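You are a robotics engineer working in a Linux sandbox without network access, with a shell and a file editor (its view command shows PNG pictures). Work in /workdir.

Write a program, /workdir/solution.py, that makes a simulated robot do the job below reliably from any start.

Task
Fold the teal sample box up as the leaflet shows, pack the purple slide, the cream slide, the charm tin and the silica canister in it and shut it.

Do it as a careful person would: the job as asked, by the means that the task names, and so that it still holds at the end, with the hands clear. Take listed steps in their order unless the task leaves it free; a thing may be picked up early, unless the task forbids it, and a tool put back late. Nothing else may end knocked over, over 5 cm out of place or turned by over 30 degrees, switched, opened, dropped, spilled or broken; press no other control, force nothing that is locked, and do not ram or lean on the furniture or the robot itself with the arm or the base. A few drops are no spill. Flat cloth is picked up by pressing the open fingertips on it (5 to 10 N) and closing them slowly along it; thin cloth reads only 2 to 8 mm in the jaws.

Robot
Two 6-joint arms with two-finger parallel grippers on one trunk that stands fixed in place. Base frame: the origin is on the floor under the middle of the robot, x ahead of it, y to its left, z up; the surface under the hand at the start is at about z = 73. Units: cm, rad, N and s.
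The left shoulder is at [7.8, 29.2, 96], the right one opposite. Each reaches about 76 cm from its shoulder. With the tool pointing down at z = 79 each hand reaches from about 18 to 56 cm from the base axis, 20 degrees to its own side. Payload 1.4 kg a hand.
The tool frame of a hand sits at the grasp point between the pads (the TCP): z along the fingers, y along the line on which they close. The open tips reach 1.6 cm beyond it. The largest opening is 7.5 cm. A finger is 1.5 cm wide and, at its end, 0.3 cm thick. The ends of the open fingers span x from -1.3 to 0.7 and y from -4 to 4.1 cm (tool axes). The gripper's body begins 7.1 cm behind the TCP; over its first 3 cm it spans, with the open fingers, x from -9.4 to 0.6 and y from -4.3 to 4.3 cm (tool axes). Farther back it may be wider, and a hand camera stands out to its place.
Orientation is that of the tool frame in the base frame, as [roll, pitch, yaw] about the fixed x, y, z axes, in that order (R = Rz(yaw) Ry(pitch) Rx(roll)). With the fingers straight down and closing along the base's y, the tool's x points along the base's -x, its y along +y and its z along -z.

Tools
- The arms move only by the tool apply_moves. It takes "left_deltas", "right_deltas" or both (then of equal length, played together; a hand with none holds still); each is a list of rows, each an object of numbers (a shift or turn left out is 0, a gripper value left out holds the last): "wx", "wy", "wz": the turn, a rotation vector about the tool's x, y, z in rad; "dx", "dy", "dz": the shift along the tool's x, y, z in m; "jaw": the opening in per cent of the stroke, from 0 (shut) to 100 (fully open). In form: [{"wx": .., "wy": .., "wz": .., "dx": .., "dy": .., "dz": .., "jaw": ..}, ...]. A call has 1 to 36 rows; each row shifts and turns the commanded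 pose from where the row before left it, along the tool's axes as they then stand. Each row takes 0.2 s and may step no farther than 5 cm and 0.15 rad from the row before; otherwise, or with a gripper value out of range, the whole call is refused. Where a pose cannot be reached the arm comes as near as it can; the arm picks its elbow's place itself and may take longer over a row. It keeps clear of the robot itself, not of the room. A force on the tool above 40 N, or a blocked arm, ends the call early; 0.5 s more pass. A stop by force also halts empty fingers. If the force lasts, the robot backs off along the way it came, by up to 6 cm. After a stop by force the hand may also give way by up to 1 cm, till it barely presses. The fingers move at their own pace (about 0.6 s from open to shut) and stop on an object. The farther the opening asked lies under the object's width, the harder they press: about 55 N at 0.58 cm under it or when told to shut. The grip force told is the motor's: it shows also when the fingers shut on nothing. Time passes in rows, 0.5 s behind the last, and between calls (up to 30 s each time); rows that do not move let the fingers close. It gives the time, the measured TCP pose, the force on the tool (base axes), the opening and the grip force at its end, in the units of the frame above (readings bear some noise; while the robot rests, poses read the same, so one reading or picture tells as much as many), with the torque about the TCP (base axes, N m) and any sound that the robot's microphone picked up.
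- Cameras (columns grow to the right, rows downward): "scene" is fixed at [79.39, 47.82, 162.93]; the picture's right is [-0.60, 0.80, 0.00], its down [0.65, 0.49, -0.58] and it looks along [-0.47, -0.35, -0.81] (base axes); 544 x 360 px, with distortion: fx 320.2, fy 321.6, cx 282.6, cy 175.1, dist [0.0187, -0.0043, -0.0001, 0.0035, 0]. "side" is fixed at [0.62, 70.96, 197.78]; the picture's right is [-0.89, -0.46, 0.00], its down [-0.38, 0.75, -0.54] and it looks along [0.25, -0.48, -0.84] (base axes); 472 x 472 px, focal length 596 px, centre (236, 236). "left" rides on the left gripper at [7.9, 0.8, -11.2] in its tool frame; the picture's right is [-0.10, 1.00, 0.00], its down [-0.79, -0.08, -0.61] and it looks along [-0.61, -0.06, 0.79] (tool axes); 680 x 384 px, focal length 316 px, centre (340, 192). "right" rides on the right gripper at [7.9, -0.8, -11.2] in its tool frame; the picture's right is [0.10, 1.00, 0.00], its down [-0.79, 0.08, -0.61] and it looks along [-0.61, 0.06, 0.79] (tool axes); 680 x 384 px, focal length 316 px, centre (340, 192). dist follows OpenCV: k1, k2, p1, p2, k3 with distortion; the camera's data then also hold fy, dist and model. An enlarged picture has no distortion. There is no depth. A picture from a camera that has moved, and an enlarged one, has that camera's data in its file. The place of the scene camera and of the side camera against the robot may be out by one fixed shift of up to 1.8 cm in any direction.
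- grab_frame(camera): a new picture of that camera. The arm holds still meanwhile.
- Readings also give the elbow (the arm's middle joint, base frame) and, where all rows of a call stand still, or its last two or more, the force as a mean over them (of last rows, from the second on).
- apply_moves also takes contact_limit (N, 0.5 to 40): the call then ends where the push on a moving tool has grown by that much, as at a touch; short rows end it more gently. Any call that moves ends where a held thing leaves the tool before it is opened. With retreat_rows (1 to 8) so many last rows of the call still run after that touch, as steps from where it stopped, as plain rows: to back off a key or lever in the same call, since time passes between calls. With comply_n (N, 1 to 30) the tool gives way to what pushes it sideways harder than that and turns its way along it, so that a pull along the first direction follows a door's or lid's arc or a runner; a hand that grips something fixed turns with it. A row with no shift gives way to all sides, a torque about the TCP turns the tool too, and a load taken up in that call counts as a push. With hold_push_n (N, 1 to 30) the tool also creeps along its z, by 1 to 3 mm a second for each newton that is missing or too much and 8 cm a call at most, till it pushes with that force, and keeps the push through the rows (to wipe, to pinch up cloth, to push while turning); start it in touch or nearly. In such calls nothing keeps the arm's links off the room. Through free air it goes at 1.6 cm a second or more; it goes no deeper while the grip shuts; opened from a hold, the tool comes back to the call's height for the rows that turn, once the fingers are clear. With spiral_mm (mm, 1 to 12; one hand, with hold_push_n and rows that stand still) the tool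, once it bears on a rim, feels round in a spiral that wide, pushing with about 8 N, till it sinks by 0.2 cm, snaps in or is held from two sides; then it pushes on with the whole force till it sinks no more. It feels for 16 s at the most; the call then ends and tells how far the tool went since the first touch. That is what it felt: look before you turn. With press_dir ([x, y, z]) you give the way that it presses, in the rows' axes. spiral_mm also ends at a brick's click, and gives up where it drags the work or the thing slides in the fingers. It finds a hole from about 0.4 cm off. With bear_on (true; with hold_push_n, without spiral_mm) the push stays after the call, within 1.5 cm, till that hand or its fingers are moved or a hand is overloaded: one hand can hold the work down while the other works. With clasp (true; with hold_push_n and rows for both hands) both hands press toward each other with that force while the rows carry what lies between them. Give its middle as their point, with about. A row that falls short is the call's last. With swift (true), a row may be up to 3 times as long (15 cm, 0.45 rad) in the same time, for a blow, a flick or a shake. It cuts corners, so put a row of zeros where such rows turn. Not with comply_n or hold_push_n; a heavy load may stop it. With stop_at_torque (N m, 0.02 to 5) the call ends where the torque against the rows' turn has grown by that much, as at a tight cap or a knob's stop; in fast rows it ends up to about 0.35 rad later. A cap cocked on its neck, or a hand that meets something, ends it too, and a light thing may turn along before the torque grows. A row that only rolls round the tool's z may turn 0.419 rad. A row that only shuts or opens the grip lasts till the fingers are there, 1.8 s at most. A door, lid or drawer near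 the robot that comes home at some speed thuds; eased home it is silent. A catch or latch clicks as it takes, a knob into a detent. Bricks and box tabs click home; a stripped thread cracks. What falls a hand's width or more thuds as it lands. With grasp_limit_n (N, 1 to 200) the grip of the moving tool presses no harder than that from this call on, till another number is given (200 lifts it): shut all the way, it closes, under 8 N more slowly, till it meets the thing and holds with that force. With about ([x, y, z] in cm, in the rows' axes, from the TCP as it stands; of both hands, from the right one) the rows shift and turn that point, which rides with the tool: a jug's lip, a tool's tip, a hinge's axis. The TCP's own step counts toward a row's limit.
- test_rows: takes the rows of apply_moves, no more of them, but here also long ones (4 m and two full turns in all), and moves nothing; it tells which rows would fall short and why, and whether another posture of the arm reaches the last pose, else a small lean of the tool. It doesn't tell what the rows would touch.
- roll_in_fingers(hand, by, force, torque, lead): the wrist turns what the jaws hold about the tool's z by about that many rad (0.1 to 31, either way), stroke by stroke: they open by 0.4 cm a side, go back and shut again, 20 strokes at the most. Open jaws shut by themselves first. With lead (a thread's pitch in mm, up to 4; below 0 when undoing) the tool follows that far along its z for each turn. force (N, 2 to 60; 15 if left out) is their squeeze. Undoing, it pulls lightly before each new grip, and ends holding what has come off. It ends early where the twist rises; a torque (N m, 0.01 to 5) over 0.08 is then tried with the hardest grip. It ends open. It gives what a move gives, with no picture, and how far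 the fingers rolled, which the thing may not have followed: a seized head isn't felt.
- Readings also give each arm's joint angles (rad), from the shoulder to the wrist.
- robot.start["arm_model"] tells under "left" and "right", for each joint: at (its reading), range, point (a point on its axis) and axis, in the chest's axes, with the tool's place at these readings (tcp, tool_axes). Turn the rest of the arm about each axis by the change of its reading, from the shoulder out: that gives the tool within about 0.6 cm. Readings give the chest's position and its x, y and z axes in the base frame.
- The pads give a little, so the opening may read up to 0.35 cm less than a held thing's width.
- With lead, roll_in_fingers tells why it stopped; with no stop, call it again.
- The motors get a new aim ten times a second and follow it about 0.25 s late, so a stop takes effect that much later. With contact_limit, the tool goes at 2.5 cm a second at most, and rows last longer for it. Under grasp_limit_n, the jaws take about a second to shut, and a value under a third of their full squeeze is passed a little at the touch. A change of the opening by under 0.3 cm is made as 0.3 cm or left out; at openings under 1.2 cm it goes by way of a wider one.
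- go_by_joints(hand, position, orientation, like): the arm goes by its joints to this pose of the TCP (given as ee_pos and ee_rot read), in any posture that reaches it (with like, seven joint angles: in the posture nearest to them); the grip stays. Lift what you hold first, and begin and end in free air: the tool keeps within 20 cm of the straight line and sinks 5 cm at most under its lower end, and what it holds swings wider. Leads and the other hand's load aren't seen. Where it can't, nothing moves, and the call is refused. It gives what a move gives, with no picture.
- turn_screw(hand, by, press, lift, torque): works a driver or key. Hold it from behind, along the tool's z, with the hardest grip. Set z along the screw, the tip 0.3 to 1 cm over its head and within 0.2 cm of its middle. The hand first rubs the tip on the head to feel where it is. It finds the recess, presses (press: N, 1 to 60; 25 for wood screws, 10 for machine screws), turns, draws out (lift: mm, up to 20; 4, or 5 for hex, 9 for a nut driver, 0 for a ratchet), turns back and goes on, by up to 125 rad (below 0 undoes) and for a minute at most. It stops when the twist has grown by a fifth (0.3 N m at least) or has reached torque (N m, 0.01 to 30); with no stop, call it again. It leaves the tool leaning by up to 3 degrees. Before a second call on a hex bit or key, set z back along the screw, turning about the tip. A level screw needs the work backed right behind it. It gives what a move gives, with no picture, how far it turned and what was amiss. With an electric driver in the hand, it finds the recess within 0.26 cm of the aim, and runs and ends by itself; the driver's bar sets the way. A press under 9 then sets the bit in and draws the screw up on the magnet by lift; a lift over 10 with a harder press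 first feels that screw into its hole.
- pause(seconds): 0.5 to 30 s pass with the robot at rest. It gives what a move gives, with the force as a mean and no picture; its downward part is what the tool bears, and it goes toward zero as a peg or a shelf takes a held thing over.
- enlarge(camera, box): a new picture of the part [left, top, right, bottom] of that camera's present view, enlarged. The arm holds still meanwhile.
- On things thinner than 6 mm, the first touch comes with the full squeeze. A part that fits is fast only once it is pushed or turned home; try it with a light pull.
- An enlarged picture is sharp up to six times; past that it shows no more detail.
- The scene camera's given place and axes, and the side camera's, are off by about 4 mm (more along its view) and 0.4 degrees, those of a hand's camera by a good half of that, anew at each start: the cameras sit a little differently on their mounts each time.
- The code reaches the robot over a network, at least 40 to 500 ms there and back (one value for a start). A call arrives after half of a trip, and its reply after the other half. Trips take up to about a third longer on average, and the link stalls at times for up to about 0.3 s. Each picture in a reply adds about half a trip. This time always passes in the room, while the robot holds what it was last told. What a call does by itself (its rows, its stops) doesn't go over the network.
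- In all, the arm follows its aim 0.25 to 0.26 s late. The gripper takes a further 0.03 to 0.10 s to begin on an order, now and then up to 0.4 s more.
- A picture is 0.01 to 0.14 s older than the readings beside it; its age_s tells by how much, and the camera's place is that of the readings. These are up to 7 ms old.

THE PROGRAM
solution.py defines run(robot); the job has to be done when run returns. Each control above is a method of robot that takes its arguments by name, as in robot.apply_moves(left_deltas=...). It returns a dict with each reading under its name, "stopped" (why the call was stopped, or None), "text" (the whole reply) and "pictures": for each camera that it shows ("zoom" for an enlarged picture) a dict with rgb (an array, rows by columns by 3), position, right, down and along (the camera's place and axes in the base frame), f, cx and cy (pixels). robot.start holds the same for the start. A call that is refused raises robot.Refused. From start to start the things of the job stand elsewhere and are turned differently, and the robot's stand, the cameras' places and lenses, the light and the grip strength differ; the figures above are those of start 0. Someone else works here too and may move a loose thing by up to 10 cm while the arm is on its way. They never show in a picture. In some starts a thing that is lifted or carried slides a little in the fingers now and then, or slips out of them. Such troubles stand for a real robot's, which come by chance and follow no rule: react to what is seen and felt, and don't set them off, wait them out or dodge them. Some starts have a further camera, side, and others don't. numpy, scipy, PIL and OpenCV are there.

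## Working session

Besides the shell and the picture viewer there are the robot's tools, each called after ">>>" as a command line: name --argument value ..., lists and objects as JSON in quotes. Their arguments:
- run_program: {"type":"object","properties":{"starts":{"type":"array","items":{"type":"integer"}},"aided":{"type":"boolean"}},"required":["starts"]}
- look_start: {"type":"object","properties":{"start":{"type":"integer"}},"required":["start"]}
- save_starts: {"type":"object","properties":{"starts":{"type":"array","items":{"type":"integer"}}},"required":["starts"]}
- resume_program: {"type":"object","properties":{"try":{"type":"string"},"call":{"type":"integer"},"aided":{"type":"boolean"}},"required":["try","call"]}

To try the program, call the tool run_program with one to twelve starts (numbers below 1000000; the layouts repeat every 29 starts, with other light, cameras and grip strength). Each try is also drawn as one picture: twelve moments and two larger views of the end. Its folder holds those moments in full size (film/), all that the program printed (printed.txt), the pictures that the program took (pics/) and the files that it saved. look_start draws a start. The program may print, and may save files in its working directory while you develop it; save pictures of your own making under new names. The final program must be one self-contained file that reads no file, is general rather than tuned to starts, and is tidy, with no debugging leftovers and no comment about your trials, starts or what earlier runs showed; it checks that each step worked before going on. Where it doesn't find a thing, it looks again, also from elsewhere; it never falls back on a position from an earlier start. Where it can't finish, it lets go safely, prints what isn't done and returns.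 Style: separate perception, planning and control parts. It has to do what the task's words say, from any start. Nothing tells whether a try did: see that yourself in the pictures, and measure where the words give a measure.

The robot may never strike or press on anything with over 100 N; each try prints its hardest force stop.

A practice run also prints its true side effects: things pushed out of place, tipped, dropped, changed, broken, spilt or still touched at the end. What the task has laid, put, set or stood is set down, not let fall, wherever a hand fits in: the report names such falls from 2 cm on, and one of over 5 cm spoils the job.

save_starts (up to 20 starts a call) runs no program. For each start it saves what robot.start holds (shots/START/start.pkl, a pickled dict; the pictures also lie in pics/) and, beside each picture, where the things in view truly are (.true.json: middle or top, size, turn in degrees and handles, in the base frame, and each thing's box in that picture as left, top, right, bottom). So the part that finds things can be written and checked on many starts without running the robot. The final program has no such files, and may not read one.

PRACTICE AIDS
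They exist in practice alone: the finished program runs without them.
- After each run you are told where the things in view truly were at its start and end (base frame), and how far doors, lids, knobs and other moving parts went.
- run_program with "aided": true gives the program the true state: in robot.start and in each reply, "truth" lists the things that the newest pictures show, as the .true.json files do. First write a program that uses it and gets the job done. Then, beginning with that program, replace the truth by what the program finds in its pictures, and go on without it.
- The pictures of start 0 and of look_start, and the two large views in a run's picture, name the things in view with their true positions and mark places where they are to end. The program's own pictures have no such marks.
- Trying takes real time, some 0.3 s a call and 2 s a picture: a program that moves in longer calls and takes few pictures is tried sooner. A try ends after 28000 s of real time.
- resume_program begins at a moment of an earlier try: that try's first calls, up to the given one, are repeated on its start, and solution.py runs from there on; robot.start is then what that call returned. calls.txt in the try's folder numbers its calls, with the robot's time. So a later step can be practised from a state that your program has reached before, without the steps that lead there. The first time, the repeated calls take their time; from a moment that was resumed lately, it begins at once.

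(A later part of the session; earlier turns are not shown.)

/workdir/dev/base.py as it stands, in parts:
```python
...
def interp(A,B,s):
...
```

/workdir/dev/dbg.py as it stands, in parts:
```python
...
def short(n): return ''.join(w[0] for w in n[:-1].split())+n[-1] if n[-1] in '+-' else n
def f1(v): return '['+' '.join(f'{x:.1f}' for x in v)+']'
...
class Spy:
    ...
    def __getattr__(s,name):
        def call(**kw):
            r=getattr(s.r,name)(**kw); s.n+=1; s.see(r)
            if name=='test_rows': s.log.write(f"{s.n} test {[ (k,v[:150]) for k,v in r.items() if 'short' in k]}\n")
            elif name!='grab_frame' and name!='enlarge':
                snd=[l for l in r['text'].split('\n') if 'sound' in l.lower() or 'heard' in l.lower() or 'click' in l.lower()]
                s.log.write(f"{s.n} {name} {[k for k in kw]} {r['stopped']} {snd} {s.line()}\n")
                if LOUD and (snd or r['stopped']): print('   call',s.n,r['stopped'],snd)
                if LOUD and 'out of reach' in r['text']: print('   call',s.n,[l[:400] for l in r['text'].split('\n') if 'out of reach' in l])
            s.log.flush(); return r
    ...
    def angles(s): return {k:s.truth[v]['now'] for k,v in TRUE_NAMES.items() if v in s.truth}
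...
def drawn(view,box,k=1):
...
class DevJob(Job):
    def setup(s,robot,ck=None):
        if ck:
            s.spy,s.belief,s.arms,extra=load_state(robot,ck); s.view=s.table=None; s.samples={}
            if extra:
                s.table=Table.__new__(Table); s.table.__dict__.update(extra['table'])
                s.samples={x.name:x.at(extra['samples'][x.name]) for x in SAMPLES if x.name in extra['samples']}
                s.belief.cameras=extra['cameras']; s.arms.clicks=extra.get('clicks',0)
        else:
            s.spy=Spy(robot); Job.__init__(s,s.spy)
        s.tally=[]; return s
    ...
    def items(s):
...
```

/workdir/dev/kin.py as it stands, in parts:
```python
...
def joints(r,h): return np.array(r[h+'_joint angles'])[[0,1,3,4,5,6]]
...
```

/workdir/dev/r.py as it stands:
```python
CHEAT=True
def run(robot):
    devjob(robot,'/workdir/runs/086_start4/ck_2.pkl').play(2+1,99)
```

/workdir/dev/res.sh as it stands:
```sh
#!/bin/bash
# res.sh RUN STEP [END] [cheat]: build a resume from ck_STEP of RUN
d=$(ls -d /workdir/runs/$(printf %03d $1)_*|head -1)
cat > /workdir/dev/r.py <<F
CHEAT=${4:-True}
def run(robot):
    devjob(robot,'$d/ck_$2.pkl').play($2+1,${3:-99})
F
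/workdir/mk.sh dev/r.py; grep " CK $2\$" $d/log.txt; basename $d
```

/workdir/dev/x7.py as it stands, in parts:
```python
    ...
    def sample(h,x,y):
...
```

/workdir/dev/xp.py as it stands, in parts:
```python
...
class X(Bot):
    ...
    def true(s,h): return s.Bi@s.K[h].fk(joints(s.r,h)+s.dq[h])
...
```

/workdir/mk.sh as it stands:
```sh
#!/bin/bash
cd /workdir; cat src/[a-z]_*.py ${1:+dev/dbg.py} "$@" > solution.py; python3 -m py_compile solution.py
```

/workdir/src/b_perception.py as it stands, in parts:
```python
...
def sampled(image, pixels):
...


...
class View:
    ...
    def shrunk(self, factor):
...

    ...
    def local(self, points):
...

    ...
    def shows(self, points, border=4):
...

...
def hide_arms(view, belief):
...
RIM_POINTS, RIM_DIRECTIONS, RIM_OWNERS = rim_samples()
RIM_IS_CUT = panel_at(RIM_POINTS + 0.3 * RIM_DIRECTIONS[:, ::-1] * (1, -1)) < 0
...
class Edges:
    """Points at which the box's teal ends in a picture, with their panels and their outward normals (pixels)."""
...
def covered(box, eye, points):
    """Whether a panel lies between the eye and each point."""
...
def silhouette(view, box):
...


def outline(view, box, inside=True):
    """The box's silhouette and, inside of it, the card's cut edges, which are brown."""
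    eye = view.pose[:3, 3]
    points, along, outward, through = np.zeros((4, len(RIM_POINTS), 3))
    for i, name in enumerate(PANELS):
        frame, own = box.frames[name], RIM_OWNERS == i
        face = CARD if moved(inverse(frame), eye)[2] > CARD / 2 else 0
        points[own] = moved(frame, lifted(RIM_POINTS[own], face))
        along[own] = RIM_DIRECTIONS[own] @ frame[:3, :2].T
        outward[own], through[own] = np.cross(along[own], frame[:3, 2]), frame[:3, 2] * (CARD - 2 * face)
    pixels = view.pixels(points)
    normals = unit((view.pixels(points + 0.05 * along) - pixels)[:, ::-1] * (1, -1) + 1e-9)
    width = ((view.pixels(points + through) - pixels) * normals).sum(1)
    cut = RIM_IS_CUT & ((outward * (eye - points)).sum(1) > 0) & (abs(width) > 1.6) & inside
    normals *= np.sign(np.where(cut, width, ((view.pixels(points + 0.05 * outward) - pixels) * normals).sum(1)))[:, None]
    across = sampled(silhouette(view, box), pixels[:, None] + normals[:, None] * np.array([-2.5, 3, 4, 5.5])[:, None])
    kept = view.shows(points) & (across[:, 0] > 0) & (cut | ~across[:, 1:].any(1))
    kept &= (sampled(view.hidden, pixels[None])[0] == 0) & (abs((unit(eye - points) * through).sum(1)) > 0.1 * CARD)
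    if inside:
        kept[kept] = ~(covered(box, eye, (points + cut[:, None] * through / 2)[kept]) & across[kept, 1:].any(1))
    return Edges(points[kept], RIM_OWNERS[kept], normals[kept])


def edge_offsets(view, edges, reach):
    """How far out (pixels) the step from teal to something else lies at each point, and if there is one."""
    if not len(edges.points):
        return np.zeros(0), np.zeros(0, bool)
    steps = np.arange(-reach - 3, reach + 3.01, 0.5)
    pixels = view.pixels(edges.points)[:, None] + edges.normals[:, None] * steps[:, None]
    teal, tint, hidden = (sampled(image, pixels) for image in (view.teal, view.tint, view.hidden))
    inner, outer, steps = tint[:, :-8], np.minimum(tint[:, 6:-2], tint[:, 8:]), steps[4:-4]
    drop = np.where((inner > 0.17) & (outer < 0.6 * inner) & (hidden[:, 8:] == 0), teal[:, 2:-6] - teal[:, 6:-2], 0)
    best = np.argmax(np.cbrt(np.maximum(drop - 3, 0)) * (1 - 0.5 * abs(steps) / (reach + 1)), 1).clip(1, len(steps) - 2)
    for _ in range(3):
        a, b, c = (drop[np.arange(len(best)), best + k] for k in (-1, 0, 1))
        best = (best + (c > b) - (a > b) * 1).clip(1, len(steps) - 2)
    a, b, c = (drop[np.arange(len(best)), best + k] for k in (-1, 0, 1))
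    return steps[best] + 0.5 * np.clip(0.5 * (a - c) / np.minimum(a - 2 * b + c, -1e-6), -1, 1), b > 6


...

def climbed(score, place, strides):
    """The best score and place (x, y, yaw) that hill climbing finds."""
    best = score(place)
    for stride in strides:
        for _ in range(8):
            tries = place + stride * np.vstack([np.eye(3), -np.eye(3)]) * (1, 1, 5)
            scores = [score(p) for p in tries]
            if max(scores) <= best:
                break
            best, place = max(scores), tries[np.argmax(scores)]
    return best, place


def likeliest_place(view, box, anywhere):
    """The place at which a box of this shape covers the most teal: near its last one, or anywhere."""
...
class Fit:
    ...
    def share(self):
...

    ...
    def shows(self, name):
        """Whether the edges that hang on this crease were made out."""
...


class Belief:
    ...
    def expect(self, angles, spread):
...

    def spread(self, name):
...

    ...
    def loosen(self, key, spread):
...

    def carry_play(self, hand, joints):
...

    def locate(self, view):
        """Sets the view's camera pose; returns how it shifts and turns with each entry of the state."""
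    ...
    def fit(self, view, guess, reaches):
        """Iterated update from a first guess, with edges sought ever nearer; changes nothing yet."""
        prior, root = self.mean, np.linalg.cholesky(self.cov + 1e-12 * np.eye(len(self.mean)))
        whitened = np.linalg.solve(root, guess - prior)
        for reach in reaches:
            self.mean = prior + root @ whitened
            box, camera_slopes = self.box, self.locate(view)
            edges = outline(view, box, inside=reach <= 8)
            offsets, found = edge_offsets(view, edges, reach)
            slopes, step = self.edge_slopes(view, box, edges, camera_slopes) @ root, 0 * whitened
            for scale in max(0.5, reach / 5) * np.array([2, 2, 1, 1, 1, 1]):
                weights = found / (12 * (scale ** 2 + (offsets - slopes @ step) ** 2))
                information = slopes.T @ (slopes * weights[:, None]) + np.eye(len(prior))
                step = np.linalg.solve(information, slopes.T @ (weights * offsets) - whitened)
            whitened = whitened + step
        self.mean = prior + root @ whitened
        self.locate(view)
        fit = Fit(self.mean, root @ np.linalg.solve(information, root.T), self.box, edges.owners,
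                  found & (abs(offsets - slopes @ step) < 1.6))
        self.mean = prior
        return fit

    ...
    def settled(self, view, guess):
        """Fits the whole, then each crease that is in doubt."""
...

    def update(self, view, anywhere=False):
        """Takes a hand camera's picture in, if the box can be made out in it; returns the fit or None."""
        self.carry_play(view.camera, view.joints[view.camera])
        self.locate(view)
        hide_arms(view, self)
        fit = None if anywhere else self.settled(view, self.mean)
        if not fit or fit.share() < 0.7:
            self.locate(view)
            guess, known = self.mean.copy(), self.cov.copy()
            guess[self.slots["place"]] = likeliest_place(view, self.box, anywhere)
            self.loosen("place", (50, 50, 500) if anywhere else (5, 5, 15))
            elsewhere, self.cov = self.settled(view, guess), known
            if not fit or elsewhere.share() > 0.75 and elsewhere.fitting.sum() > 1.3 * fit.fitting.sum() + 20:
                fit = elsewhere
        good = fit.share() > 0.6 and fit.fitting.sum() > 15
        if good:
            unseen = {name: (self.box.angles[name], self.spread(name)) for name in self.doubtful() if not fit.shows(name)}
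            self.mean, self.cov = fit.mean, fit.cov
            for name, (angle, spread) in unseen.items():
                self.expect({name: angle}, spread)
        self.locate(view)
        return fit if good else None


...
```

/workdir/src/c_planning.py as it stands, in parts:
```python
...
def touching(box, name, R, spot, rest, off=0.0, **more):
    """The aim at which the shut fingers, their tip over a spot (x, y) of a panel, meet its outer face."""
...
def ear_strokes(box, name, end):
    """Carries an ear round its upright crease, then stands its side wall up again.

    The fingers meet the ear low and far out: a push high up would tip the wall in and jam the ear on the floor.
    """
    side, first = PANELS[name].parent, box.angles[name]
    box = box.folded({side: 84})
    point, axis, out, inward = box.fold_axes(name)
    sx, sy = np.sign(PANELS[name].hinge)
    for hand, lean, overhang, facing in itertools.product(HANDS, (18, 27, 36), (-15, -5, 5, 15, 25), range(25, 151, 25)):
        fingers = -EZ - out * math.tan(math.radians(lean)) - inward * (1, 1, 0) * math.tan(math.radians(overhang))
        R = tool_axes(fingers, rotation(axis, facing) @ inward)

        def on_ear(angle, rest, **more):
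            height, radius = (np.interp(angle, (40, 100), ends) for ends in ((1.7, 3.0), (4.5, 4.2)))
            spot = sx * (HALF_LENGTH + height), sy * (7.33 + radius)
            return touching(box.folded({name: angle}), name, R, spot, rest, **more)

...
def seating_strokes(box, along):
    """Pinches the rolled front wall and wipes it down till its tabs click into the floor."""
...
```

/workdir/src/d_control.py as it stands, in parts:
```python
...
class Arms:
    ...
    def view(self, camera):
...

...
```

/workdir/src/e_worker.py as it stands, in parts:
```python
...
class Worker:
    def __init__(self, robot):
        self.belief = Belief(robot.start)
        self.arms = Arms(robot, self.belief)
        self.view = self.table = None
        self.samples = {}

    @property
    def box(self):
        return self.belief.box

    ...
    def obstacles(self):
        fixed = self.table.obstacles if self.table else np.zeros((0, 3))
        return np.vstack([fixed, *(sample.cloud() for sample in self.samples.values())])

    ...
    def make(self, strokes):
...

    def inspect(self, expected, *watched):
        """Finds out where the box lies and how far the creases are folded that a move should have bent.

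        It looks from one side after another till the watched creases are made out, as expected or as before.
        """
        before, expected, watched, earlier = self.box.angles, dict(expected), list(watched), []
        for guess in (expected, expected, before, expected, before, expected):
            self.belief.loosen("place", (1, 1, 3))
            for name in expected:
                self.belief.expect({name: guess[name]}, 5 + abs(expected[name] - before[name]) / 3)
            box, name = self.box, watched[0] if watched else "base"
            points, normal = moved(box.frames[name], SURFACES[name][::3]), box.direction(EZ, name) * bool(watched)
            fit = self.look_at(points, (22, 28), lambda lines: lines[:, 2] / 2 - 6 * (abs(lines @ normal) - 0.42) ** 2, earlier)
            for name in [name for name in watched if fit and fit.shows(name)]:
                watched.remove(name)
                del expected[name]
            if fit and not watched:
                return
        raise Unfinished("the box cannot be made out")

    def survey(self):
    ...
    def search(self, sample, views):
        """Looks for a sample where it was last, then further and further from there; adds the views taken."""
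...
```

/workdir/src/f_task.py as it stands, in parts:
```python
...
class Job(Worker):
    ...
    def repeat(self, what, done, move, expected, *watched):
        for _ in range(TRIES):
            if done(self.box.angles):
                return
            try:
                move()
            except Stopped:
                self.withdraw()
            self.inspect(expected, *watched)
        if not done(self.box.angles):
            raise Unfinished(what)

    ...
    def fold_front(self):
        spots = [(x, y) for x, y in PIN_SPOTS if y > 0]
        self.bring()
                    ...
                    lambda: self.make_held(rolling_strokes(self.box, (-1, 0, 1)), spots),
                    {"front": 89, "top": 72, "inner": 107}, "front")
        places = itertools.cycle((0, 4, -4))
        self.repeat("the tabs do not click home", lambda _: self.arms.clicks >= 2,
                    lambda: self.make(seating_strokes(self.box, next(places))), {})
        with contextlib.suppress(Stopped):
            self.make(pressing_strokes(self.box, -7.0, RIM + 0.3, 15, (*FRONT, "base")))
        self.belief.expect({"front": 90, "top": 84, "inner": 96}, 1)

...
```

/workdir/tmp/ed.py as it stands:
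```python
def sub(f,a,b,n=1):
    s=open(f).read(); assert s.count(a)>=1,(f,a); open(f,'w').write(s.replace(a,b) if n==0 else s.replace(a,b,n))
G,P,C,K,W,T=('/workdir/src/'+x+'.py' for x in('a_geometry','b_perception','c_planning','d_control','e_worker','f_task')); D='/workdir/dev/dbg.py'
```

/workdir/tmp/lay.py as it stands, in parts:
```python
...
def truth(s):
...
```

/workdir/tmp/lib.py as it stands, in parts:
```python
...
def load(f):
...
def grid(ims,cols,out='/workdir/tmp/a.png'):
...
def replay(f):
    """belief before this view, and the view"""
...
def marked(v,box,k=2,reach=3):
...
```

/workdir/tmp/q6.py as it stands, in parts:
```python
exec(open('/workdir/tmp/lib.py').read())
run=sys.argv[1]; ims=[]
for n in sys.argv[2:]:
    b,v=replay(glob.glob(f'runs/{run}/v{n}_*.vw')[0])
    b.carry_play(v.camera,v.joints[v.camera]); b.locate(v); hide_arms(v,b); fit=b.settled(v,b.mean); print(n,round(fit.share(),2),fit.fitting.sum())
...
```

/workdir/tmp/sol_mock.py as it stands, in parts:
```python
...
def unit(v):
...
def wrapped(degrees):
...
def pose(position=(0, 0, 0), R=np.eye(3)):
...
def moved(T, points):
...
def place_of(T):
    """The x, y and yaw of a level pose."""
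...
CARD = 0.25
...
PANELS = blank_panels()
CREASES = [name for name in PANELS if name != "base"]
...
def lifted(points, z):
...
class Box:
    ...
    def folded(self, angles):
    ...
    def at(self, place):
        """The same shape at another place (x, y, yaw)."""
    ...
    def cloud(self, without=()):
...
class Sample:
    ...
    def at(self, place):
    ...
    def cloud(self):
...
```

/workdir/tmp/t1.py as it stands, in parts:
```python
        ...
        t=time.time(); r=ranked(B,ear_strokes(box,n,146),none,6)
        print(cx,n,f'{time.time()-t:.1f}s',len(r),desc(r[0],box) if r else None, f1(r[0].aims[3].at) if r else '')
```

View /workdir/tmp/a.png

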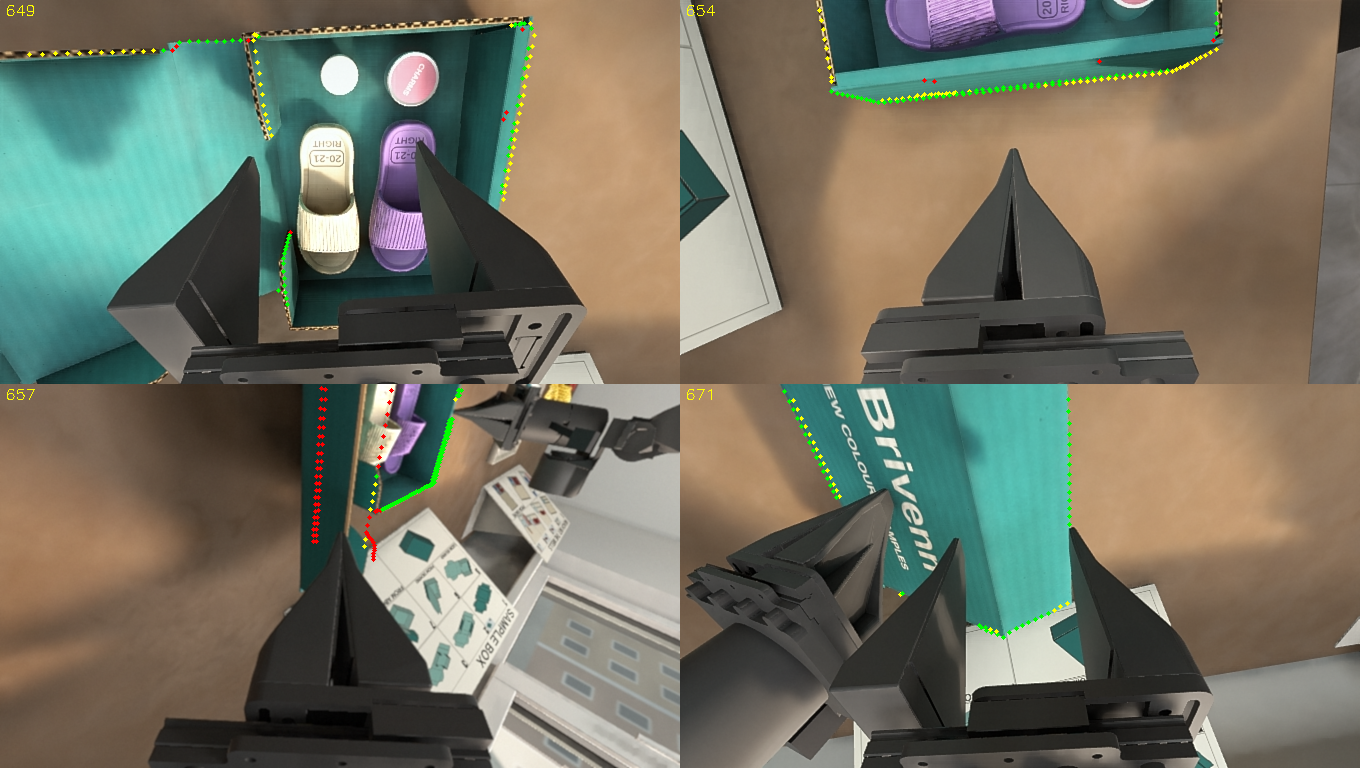

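```bash
cd /workdir && cat > tmp/q7.py <<'E'
exec(open('/workdir/tmp/lib.py').read())
run=sys.argv[1]; ims=[]
for n in sys.argv[2:]:
    b,v=replay(glob.glob(f'runs/{run}/v{n}_*.vw')[0])
    print(n,' '.join(f"{short(k)}{b.box.angles[k]:.0f}/{a:.0f}" for k,a in v.true.items() if abs(a-b.box.angles[k])>1.5))
    b.expect(v.true,.3); b.loosen('place',(.3,.3,1))
    b.carry_play(v.camera,v.joints[v.camera]); b.locate(v); hide_arms(v,b); fit=b.settled(v,b.mean); print('  ',round(fit.share(),2),fit.fitting.sum())
    im=marked(v,fit.box,1); cv2.putText(im,n,(5,15),0,.5,(255,255,0)); ims.append(im)
grid(ims,2)
E
python3 tmp/q7.py 089_start4 440 444 455 458 583 610 649 657
```

```text
440 top72/70 s+87/90 fe+94/90 fe-88/90
   0.89 195
444 top72/70 s+87/90 fe-88/90
   0.69 91
455 front93/90 top70/80 inner108/99 s+87/90 fe-88/90
   0.78 143
458 front93/90 s+87/90 fe-88/90
   0.73 119
583 top84/82 back35/32 lid4/0 flap49/46 fe-88/90
   0.81 179
610 top84/82 back33/31 flap49/46 fe-88/90
   0.7 85
649 top84/82 back33/31 flap49/46 fe-88/90
   0.72 71
657 top84/82 back33/31 flap49/46 fe-88/90
   0.71 133
```

View /workdir/tmp/a.png

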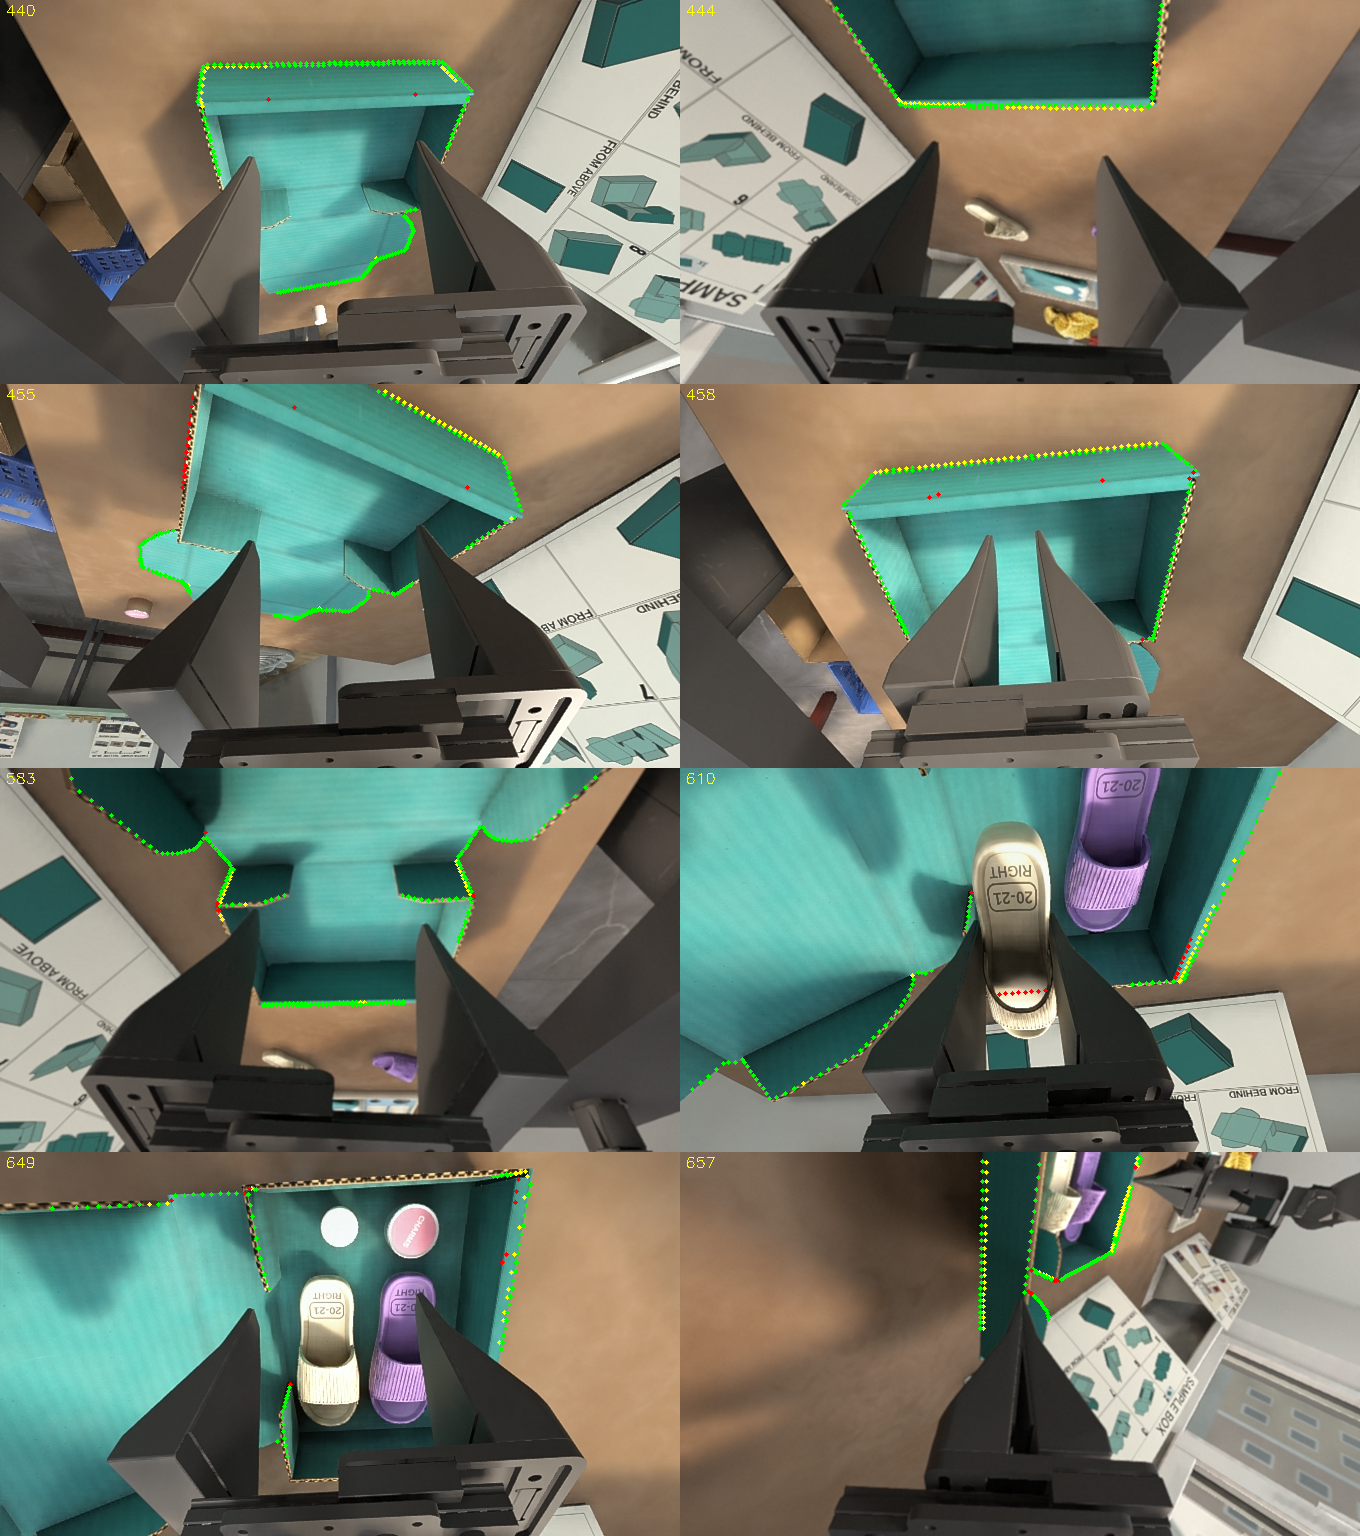

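```bash
cd /workdir && python3 - <<'E'
exec(open('/workdir/tmp/ed.py').read())
s=open(P).read()
a=s.index('def outline(view'); b=s.index('def edge_offsets')
s=s[:a]+'''def outline(view, box, inside=True):
    """The box's silhouette, rounded at the creases, and inside of it the card's cut edges, which are brown."""
    eye = view.pose[:3, 3]
    middles, along, outward, front = np.zeros((4, len(RIM_POINTS), 3))
    for i, name in enumerate(PANELS):
        frame, own = box.frames[name], RIM_OWNERS == i
        middles[own], along[own] = moved(frame, lifted(RIM_POINTS[own], CARD / 2)), RIM_DIRECTIONS[own] @ frame[:3, :2].T
        outward[own], front[own] = np.cross(along[own], frame[:3, 2]), frame[:3, 2] * np.sign((eye - frame[:3, 3]) @ frame[:3, 2])
    rays = unit(middles - eye)
    aside = unit(np.cross(along, rays))
    aside *= np.sign((aside * outward).sum(1, keepdims=True))
    points = middles + CARD / 2 * np.where(RIM_IS_CUT[:, None], front, aside)
    pixels = view.pixels(middles)
    normals = unit((view.pixels(middles + 0.05 * along) - pixels)[:, ::-1] * (1, -1) + 1e-9)
    normals *= np.sign(((view.pixels(middles + 0.05 * aside) - pixels) * normals).sum(1, keepdims=True))
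    cut = RIM_IS_CUT & (((pixels - view.pixels(points)) * normals).sum(1) > 0.8) & inside
    across = sampled(silhouette(view, box), pixels[:, None] + normals[:, None] * np.array([-2.5, 2.5, 4, 5.5])[:, None])
    kept = view.shows(points) & (across[:, 0] > 0) & (cut | ~across[:, 1:].any(1)) & ((rays * front).sum(1) < -0.1)
    kept &= sampled(view.hidden, pixels[None])[0] == 0
    if inside:
        kept[kept] = ~(covered(box, eye, middles[kept]) & across[kept, 1:].any(1))
    return Edges(points[kept], RIM_OWNERS[kept], normals[kept])


'''+s[b:]
a=s.index('def climbed('); b=s.index('# =====',a)
s=s[:a]+'''def climbed(score, state, strides):
    """The best score and state that hill climbing finds; a state is an x and a y, followed by angles."""
    best, steps = score(state), np.diag([1, 1] + [5] * (len(state) - 2))
    for stride in strides:
        for _ in range(4 + 2 * len(state)):
            tries = state + stride * np.vstack([steps, -steps])
            scores = [score(attempt) for attempt in tries]
            if max(scores) <= best:
                break
            best, state = max(scores), tries[np.argmax(scores)]
    return best, state


def likeliest_box(view, box, loose, anywhere):
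    """The box that covers the most teal, with the loose creases at any angle: near its last place, or anywhere."""
    small = view.shrunk(4)
    worth = np.where(small.tint > 0.17, 1.0, -1.0) * (small.hidden == 0)

    def shaped(state):
        return (box.folded(dict(zip(loose, state[3:]))) if loose else box).at(state[:3])

    def score(state):
        return worth[silhouette(small, shaped(state)) > 0].sum()

    if anywhere:
        places = np.array(list(itertools.product((34, 42, 50), (-12, 0, 12), range(0, 360, 20))), float)
    else:
        places = place_of(box.place) + list(itertools.product((-7, 0, 7), (-7, 0, 7), (-20, 0, 20)))
    guesses = sorted((np.r_[place, [box.angles[name] for name in loose]] for place in places), key=score, reverse=True)
    rough = max((climbed(score, guess, (3, 1.5)) for guess in guesses[:10 if anywhere else 4]), key=lambda result: result[0])
    return shaped(climbed(score, rough[1], (0.8, 0.4))[1])


'''+s[b:]
open(P,'w').write(s)
sub(P,'''            guess[self.slots["place"]] = likeliest_place(view, self.box, anywhere)
''','''            likeliest = likeliest_box(view, self.box, [name for name in CREASES if self.spread(name) > 8], anywhere)
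            guess[:3 + len(CREASES)] = *place_of(likeliest.place), *likeliest.angles.values()
            guess[2] = self.mean[2] + wrapped(guess[2] - self.mean[2])
''')
sub(P,'''                  found & (abs(offsets - slopes @ step) < 1.6))''','''                  found & (abs(offsets - slopes @ step) < 1.1 + 0.05 * view.focal / view.local(edges.points)[:, 2]))''')
sub(P,'''        self.carry_play(view.camera, view.joints[view.camera])
''','''        self.carry_play(view.camera, view.joints[view.camera])
        self.loosen("creases", [np.clip(abs(angle) / 25, 0.1, 1) * (self.spread(name) < 2.5) for name, angle in self.box.angles.items()])
''')
sub(W,'''        before, expected, watched, earlier = self.box.angles, dict(expected), list(watched), []
        for guess in (expected, expected, before, expected, before, expected):
            self.belief.loosen("place", (1, 1, 3))
            for name in expected:
                self.belief.expect({name: guess[name]}, 5 + abs(expected[name] - before[name]) / 3)
''','''        expected, watched, earlier = dict(expected), list(watched), []
        for guess, doubt in ((expected, 0), (expected, 0.3), (before, 0.3)) * 3:
            self.belief.loosen("place", (1, 1, 3))
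            for name in expected:
                self.belief.expect({name: guess[name]}, 5 + doubt * abs(expected[name] - before[name]))
''')
sub(W,'def inspect(self, expected, *watched):','def inspect(self, before, expected, *watched):')
sub(T,'''            if done(self.box.angles):
                return
''','''            before = self.box.angles
            if done(before):
                return
''')
sub(T,'self.inspect(expected, *watched)','self.inspect(before, expected, *watched)')
sub(T,'''{"front": 89, "top": 72, "inner": 107}, "front")
''','''{"front": 89.5, "top": 71, "inner": 108, "side+": 89, "side-": 89}, "front")
        self.belief.expect(dict.fromkeys(("front", "side+", "side-", "front ear+", "front ear-"), 89.7), 1)
''')
sub(T,'''                    lambda: self.make(seating_strokes(self.box, next(places))), {})
''','''                    lambda: self.make(seating_strokes(self.box, next(places))), {"top": 78, "inner": 101})
''')
sub(T,'''self.belief.expect({"front": 90, "top": 84, "inner": 96}, 1)''','''self.belief.expect({"front": 89.7, "top": 83, "inner": 96.5}, 1)''')
sub(C,'''            return touching(box.folded({name: angle}), name, R, spot, rest, **more)''','''            return touching(box.folded({name: angle, side: np.interp(angle, (90, 170), (84, 64))}), name, R, spot, rest, **more)''')
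sub(C,'''    The fingers meet the ear low and far out: a push high up would tip the wall in and jam the ear on the floor.
''','''    The fingers meet the ear low and far out: a push high up would tip the wall in and jam the ear on the floor.
    Toward the end the wall gives way outward.
''')
sub(D,'''                s.log.write(f"{s.n} {name} {[k''','''                if 'out of reach' in r['text']: snd+=[re.sub(r'[\\[\\]]','',l)[:300] for l in r['text'].split('\\n') if 'out of reach' in l]
                s.log.write(f"{s.n} {name} {[k''')
E
cat > tmp/ev2.py <<'E'
"""re-fit logged views from their stored prior: ev2.py RUN FIRST LAST"""
exec(open('/workdir/tmp/lib.py').read())
run=sys.argv[1]; out=[]; t0=time.time()
for f in sorted(glob.glob(f'runs/{run}/v*.vw'),key=lambda f:int(re.search(r'/v(\d+)',f).group(1))):
    n=int(re.search(r'/v(\d+)',f).group(1))
    if not int(sys.argv[2])<=n<=int(sys.argv[3]): continue
    b,v=replay(f); fit=b.update(v); t=v.truth['box']; e=b['place']-(*t['centre'][:2],t['yaw']); e[2]=wrapped(e[2])
    bad=','.join(f"{short(k)}{b.box.angles[k]:.0f}/{a:.0f}" for k,a in v.true.items() if abs(a-b.box.angles[k])>3)
    out.append(f"{n}:{fit.share() if fit else 0:.2f}"+(f1(e) if abs(e[1])>.5 or abs(e[2]-1)>1.5 else '')+(' '+bad if bad else ''))
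print(' | '.join(out),f'{(time.time()-t0)/len(out):.1f}s')
E
python3 tmp/ev2.py 089_start4 360 710
```

```text
373:0.98 | 376:0.95 | 384:0.99 | 387:0.96 | 395:0.99 | 399:0.93 top3/6 | 402:0.97 top3/6 | 414:0.97 | 420:0.82 | 423:0.91 | 440:0.90 top75/70,inner114/108,fe+94/90 | 444:0.91[-1.2 0.8 0.8] front96/90,top36/70,inner104/108,s+87/90 | 448:0.89 front93/90,inner117/108,s+87/90 | 455:0.83 front93/90,top70/80,inner108/99 | 458:0.78 | 464:1.00 | 472:0.92 w+12/15 | 476:0.99 | 479:0.93 | 494:0.92 | 498:0.89 | 511:0.92 | 515:0.99 | 519:0.87 | 534:0.97 | 537:0.99 | 545:0.81 | 549:0.96 | 552:0.96 | 564:0.91 | 569:0.95 | 572:0.95 | 583:0.95 | 587:0.89 | 590:0.98 | 595:0.88 | 599:0.84 | 602:0.00 | 605:0.00 | 610:0.89 | 614:0.96 | 618:0.95 | 621:0.00 | 626:0.82 | 631:0.90 | 635:0.00 | 638:0.00 | 643:0.86 | 649:0.68 | 654:0.90 | 657:0.96 | 671:0.90 lid53/49 | 682:0.00[-0.2 -5.6 1.0] back87/68,lid81/32,flap93/46 | 685:0.00[-0.2 -5.6 1.0] back87/45,lid81/26,flap93/46 | 688:0.00[-0.2 -5.6 1.0] back88/45,lid52/26 | 693:0.00[0.0 -5.5 2.0] back87/53,lid81/37,flap93/59 | 698:0.00[0.0 -5.5 2.0] back88/42,lid52/24 | 702:0.00[0.0 -5.5 2.0] back87/42,lid81/25,flap93/49 0.3s
```

```bash
cd /workdir && cat > tmp/q8.py <<'E'
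exec(open('/workdir/tmp/lib.py').read())
ims=[]
for n in (682,685,688,693,698,702):
  for guess in ((87,81,93),(32,0,46)):
    b,v=replay(glob.glob(f'runs/089_start4/v{n}_*.vw')[0]); t=time.time()
    for k,g,d in zip(('back','lid','flap'),guess,(55,81,47)): b.expect({k:g},5+.3*d)
    fit=b.update(v); print(n,guess,fit and round(fit.share(),2),f1(b['place']),[round(b.box.angles[k]) for k in ('back','lid','flap')],[v.true[k] for k in ('back','lid','flap')],f'{time.time()-t:.1f}')
  ims.append(cv2.resize(drawn(v,b.box),None,fx=.66,fy=.66))
grid(ims,3)
E
python3 tmp/q8.py
```

```text
682 (87, 81, 93) None [40.2 6.5 183.0] [87, 81, 93] [67.8, 32.2, 46.5] 1.6
682 (32, 0, 46) None [40.2 6.5 183.0] [32, 0, 46] [67.8, 32.2, 46.5] 1.4
685 (87, 81, 93) None [40.2 6.5 183.0] [87, 81, 93] [45.3, 25.9, 46.5] 1.9
685 (32, 0, 46) 0.96 [39.6 12.1 183.8] [44, 27, 45] [45.3, 25.9, 46.5] 1.6
688 (87, 81, 93) None [40.2 6.5 183.0] [87, 81, 93] [45.3, 25.9, 46.5] 1.7
688 (32, 0, 46) 0.95 [39.3 12.0 183.5] [44, 29, 46] [45.3, 25.9, 46.5] 1.4
693 (87, 81, 93) 0.91 [39.2 10.8 182.1] [70, 21, 72] [53.3, 37.3, 58.6] 1.7
693 (32, 0, 46) 0.95 [39.1 10.7 183.2] [69, 22, 70] [53.3, 37.3, 58.6] 0.5
698 (87, 81, 93) None [40.2 6.5 183.0] [87, 81, 93] [41.5, 24.5, 48.6] 1.6
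698 (32, 0, 46) 0.93 [39.5 11.9 182.5] [41, 25, 48] [41.5, 24.5, 48.6] 1.6
702 (87, 81, 93) None [40.2 6.5 183.0] [87, 81, 93] [41.9, 24.9, 48.6] 1.7
702 (32, 0, 46) None [40.2 6.5 183.0] [32, 0, 46] [41.9, 24.9, 48.6] 1.5
```

View /workdir/tmp/a.png

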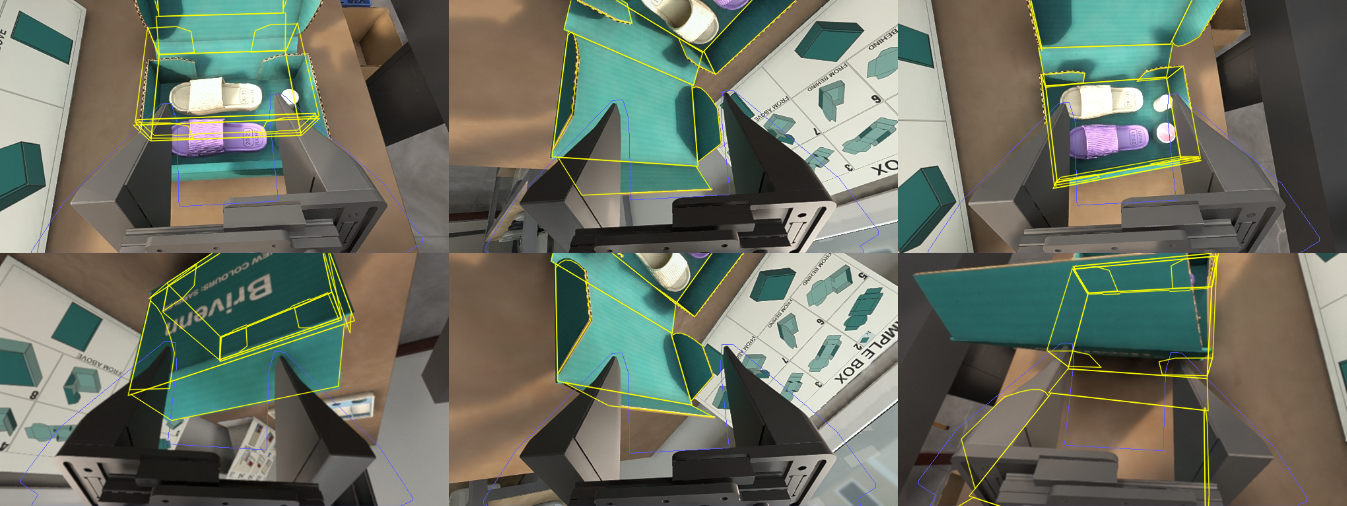

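```bash
cd /workdir && python3 - <<'E'
exec(open('/workdir/tmp/ed.py').read())
sub(W,'''        self.samples = {}

''','''        self.samples = {}
        self.other_shapes = []

''')
sub(W,'''        return np.vstack([fixed, *(sample.cloud() for sample in self.samples.values())])''','''        return np.vstack([fixed, *(thing.cloud() for thing in (*self.samples.values(), *self.other_shapes))])''')
sub(W,'''        for guess, doubt in ((expected, 0), (expected, 0.3), (before, 0.3)) * 3:
''','''        self.other_shapes = [self.box.folded({name: before[name] + share * (expected[name] - before[name]) for name in expected})
                             for share in (0, 0.33, 0.67, 1)]
        for guess, doubt in ((expected, 0), (expected, 0.3), (before, 0.3), (before, 0.3)) * 2:
''')
sub(W,'''            if fit and not watched:
                return
''','''            if fit and not watched:
                self.other_shapes = []
                return
''')
sub(D,'s.view=s.table=None; s.samples={}','s.view=s.table=None; s.samples={}; s.other_shapes=[]')
E
dev/res.sh 89 9 99 False
```

```text
649 CK 9
089_start4
```

>>> resume_program --try "089_start4" --call 649 --aided true

```text
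start 4: the program ran to its end; ended at 1940 s after 134 calls; force stops 0; side effects: none; picture: runs/090_start4/film.png
truly, at the start (base frame, cm): teal sample box middle [41.2, 5.8, 73.1], turned -179.0 degrees; purple slide middle [29.1, 44.7, 75.2], turned -108.0 degrees; teal sample box inside top [41.2, 5.6, 73.3], turned -179.0 degrees; cream slide middle [52.5, 45.4, 75.2], turned 34.0 degrees; charm tin middle [26.9, -25.5, 74.1], turned 13.0 degrees; silica canister middle [43.0, -36.8, 74.5], turned 57.0 degrees; teal sample box inner wall middle [41.0, 22.9, 73.1], turned to -0.0 degrees (shut 90.0, open 0.0); teal sample box right front ear middle [27.5, 15.8, 73.1], turned to -0.0 degrees (shut 90.0, open 0.0); teal sample box wall top middle [41.0, 19.7, 73.1], turned to -0.0 degrees (shut 90.0, open 0.0); teal sample box front wall middle [41.1, 16.4, 73.1], turned to -0.0 degrees (shut 90.0, open 0.0); teal sample box right side middle [27.6, 5.6, 73.1], turned to 0.0 degrees (shut 90.0, open 0.0); teal sample box right back ear middle [27.8, -4.7, 73.1], turned to 0.0 degrees (shut 90.0, open 0.0); teal sample box right lid wing middle [29.1, -15.5, 73.1], turned to 0.0 degrees (shut 90.0, open 0.0); teal sample box left front ear middle [54.7, 16.2, 73.1], turned to -0.0 degrees (shut 90.0, open 0.0); teal sample box back wall middle [41.4, -4.8, 73.1], turned to -0.0 degrees (shut 90.0, open 0.0); teal sample box lid middle [41.5, -14.9, 73.1], turned to -0.0 degrees (shut 90.0, open 0.0)
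truly, at the end (base frame, cm): teal sample box middle [40.2, 11.2, 73.1], turned -177.0 degrees; purple slide middle [42.1, 13.9, 75.5], turned -90.0 degrees; teal sample box inside top [40.2, 11.1, 73.3], turned -177.0 degrees; cream slide middle [42.3, 7.4, 75.5], turned -91.0 degrees; charm tin middle [32.3, 13.7, 74.4], turned -28.0 degrees; silica canister middle [32.0, 8.6, 74.8], turned -30.0 degrees; teal sample box wall top middle [39.8, 18.6, 79.1], turned to 82.6 degrees (shut 90.0, open 0.0); teal sample box right front ear middle [32.1, 18.2, 76.1], turned to 89.6 degrees (shut 90.0, open 0.0); teal sample box front wall middle [39.8, 18.9, 76.1], turned to 89.6 degrees (shut 90.0, open 0.0); teal sample box inner wall middle [39.9, 18.2, 76.2], turned to 96.6 degrees (shut 90.0, open 0.0); teal sample box left front ear middle [47.6, 18.9, 76.1], turned to 89.6 degrees (shut 90.0, open 0.0); teal sample box right side middle [29.5, 10.8, 76.1], turned to 89.5 degrees (shut 90.0, open 0.0); teal sample box lid flap middle [40.6, 2.5, 93.3], turned to 51.6 degrees (shut 90.0, open 0.0); teal sample box right lid wing middle [30.4, 1.8, 84.9], turned to 89.4 degrees (shut 90.0, open 0.0); teal sample box left side middle [50.8, 11.7, 76.1], turned to 89.8 degrees (shut 90.0, open 0.0); teal sample box right back ear middle [32.8, 3.5, 76.1], turned to 88.8 degrees (shut 90.0, open 0.0)
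truly, parts that move: teal sample box inner wall turns from 90 (shut) to 0 (open) degrees: -0 at the start, -0.7 to 108.4 on the way, 96.6 at the end; teal sample box right front ear turns from 90 (shut) to 0 (open) degrees: -0 at the start, -12.3 to 163.7 on the way, 89.6 at the end; teal sample box wall top turns from 90 (shut) to 0 (open) degrees: -0 at the start, -0 to 96.9 on the way, 82.6 at the end; teal sample box front wall turns from 90 (shut) to 0 (open) degrees: -0 at the start, -0.2 to 90.5 on the way, 89.6 at the end; teal sample box right side turns from 90 (shut) to 0 (open) degrees: 0 at the start, 0 to 90.5 on the way, 89.5 at the end; teal sample box right back ear turns from 90 (shut) to 0 (open) degrees: 0 at the start, -12.4 to 164.5 on the way, 88.8 at the end; teal sample box right lid wing turns from 90 (shut) to 0 (open) degrees: 0 at the start, 0 to 166.6 on the way, 89.4 at the end; teal sample box left front ear turns from 90 (shut) to 0 (open) degrees: -0 at the start, -16.1 to 153.6 on the way, 89.6 at the end
10 c782 !out of reach lid=75x2 lid=83x3
END [40.2 11.2 -177.0] front=90 top=83 inner=97 back=48? lid=45? flap=52 s+=90 s-=90 fe+=90 fe-=90 be+=89 be-=88? w+=89 w-=93? purp[-2.0 -2.6 2.5] crea[-1.9 3.9 2.5] char[7.8 -2.9 1.4] sili[8.3 2.2 1.8]
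```

```bash
cd /workdir && grep "out of reach" runs/090_start4/log.txt | head -1 | cut -c1-420; python3 dev/ev.py 90 649 790 back lid flap | cut -c1-3800
```

```text
673 apply_moves ['left_deltas'] None ['left hand out of reach, approached as far as the arm can: row 3 (row 3: the arm would meet the other arm; short by 1.3 cm and 0.0 rad)'] [41.0 6.1 -177.0] front=90 top=82 inner=97 back=90 lid=49 flap=46 s+=90? s-=90? fe+=90? fe-=90? be+=92 be-=90 w+=90 w-=93
649 STEP shutting the box | 649 TRY the flap is not tucked in ('lid',) 1 | 650 l [41.0 6.1 -177.0] 31 0 46 | 652 BEGIN left m=0.00 p=[0.0 -8.1 7.7] z=[0.00 0.50 -0.87] x=[0.00 0.87 0.50] | 655 BEGIN right m=0.00 p=[0.0 25.8 7.0] z=[-0.00 -0.76 -0.65] x=[1.00 0.00 -0.00] | 658 r  90 38 46 | 659 r  90 49 46 | 672 LOOK left 0.94 n73 err[-0.8 0.4 0.1] lid52/49 | 673 None 'left hand out of reach, approached as far as the arm can: row 3 (row 3: the arm | 673 STOPPED out of reach | 675 l  90 50 46 | 677 r [41.0 6.7 -178.0] 90 48 46 | 678 r [40.5 11.4 -178.0] 69 33 46 | 679 r [40.5 11.5 -178.0] 69 26 46 | 682 LOOK left -1.00 n0 err[-0.3 -5.0 1.1] | 685 LOOK left -1.00 n0 err[-0.3 -5.0 1.1] lid81/26 | 688 r  45 26 46 | 690 LOOK right -1.00 n0 err[-0.3 -5.0 1.1] back33/45 lid-0/26 | 693 LOOK right 0.89 n169 err[-1.0 -0.3 0.3] back50/45 lid21/26 flap62/46 | 693 TRY the flap is not tucked in ('lid',) 2 | 696 BEGIN left m=0.00 p=[0.0 -8.1 7.7] z=[-0.00 0.50 -0.87] x=[-0.00 0.87 0.50] | 698 LOOK left 0.98 n123 err[-1.1 0.1 1.2] fe-86/90 | 699 BEGIN right m=0.00 p=[0.0 18.5 14.2] z=[0.00 -0.65 -0.76] x=[1.00 -0.00 0.00] | 701 LOOK right 0.96 n103 err[-1.1 0.0 1.2] flap61/46 fe-86/90 | 702 r  90 51 46 | 703 l  90 52 46 | 716 LOOK left 0.67 n44 err[-1.1 0.0 1.2] flap61/46 be-86/90 | 717 l [39.9 10.9 -176.0] 90 59 56 | 718 r [39.9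 11.0 -176.0] 90 59 57 | 719 l [40.1 11.3 -177.0] 90 82 52 | 720 l [40.2 11.4 -177.0] 83 60 51 | 724 l [40.2 11.2 -178.0] 83 43 51 | 725 LOOK left 0.76 n164 err[-0.9 0.1 2.0] lid81/43 flap86/51 fe-86/90 | 728 LOOK left 0.81 n168 err[-1.0 0.1 2.0] flap92/51 fe-86/90 | 728 TRY the lid is not down ('lid',) 1 | 729 BEGIN left m=0.00 p=[0.0 -3.4 7.8] z=[0.00 0.00 -1.00] x=[-0.00 -1.00 0.00] | 731 LOOK left 0.91 n156 err[-1.0 0.1 1.8] lid76/43 flap93/51 fe-86/90 | 732 l  46 43 51 | 733 l  46 42 52 | 737 LOOK left -1.00 n0 err[-1.0 0.1 1.8] flap93/52 fe-86/90 | 740 r  48 46 52 | 741 LOOK right -1.00 n0 err[-1.0 0.1 1.8] back88/48 lid93/46 flap93/52 | 744 l  48 45 52 | 745 LOOK left 0.67 n132 err[-0.9 0.0 1.9] lid83/45 flap93/52 | 745 TRY the lid is not down ('lid',) 2 | 746 BEGIN left m=0.00 p=[-0.0 -3.4 7.8] z=[0.00 0.00 -1.00] x=[-0.00 -1.00 0.00] | 747 l  48 53 69 | 748 LOOK left 0.87 n115 err[-0.9 0.1 1.8] lid83/53 flap93/69 fe-86/90 | 749 l  42 53 69 | 750 l  42 44 52 | 754 LOOK left -1.00 n0 err[-0.9 0.1 1.8] flap93/52 fe-86/90 | 757 r  48 47 52 | 758 LOOK right -1.00 n0 err[-0.9 0.1 1.8] back88/48 lid93/47 flap93/52 | 761 l  48 45 52 | 762 LOOK left 0.68 n144 err[-0.9 0.0 1.7] lid82/45 flap93/52 | 762 TRY the lid is not down ('lid',) 3 | 763 BEGIN left m=0.00 p=[-0.0 -3.5 7.8] z=[0.00 0.00 -1.00] x=[-0.00 -1.00 0.00] | 764 l [40.2 11.2 -177.0] 48 52 67 | 765 LOOK left -1.00 n0 err[-0.9 0.0 0.7] lid82/52 flap93/67 fe-86/90 | 766 l  42 52 67 | 767 l  42 44 52 | 771 LOOK left 0.71 n140 err[-1.0 0.0 1.1] flap93/52 fe-85/90 | 774 r  48 46 52 | 775 LOOK right -1.00 n0 err[-1.0 0.0 1.1] back88/48 lid93/46 flap93/52 | 778 l  48 45 52 | 779 LOOK left 0.64 n116 err[-0.9 0.0 0.8] lid82/45 flap93/52 | 782 LOOK left 0.76 n162 err[-1.2 -0.2 0.7] lid83/45 flap93/52 fe-85/90 | 782 CK 10
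```

```bash
cd /workdir && cat > tmp/q9.py <<'E'
exec(open('/workdir/tmp/lib.py').read())
run=sys.argv[1]; ims=[]
for n in sys.argv[2:]:
    f=glob.glob(f'runs/{run}/v{n}_*.vw')[0]; b,v=replay(f); b.mean=load(f)[3]; b.last_joints[v.camera]=v.joints[v.camera]; b.locate(v); hide_arms(v,b)
    im=cv2.resize(marked(v,b.box,1),None,fx=.66,fy=.66,interpolation=cv2.INTER_AREA); cv2.putText(im,n,(5,15),0,.5,(255,255,0)); ims.append(im)
grid(ims,3)
E
python3 tmp/q9.py 090_start4 693 701 716 725 728 731 745 771 782
```

```text
(no output)
```

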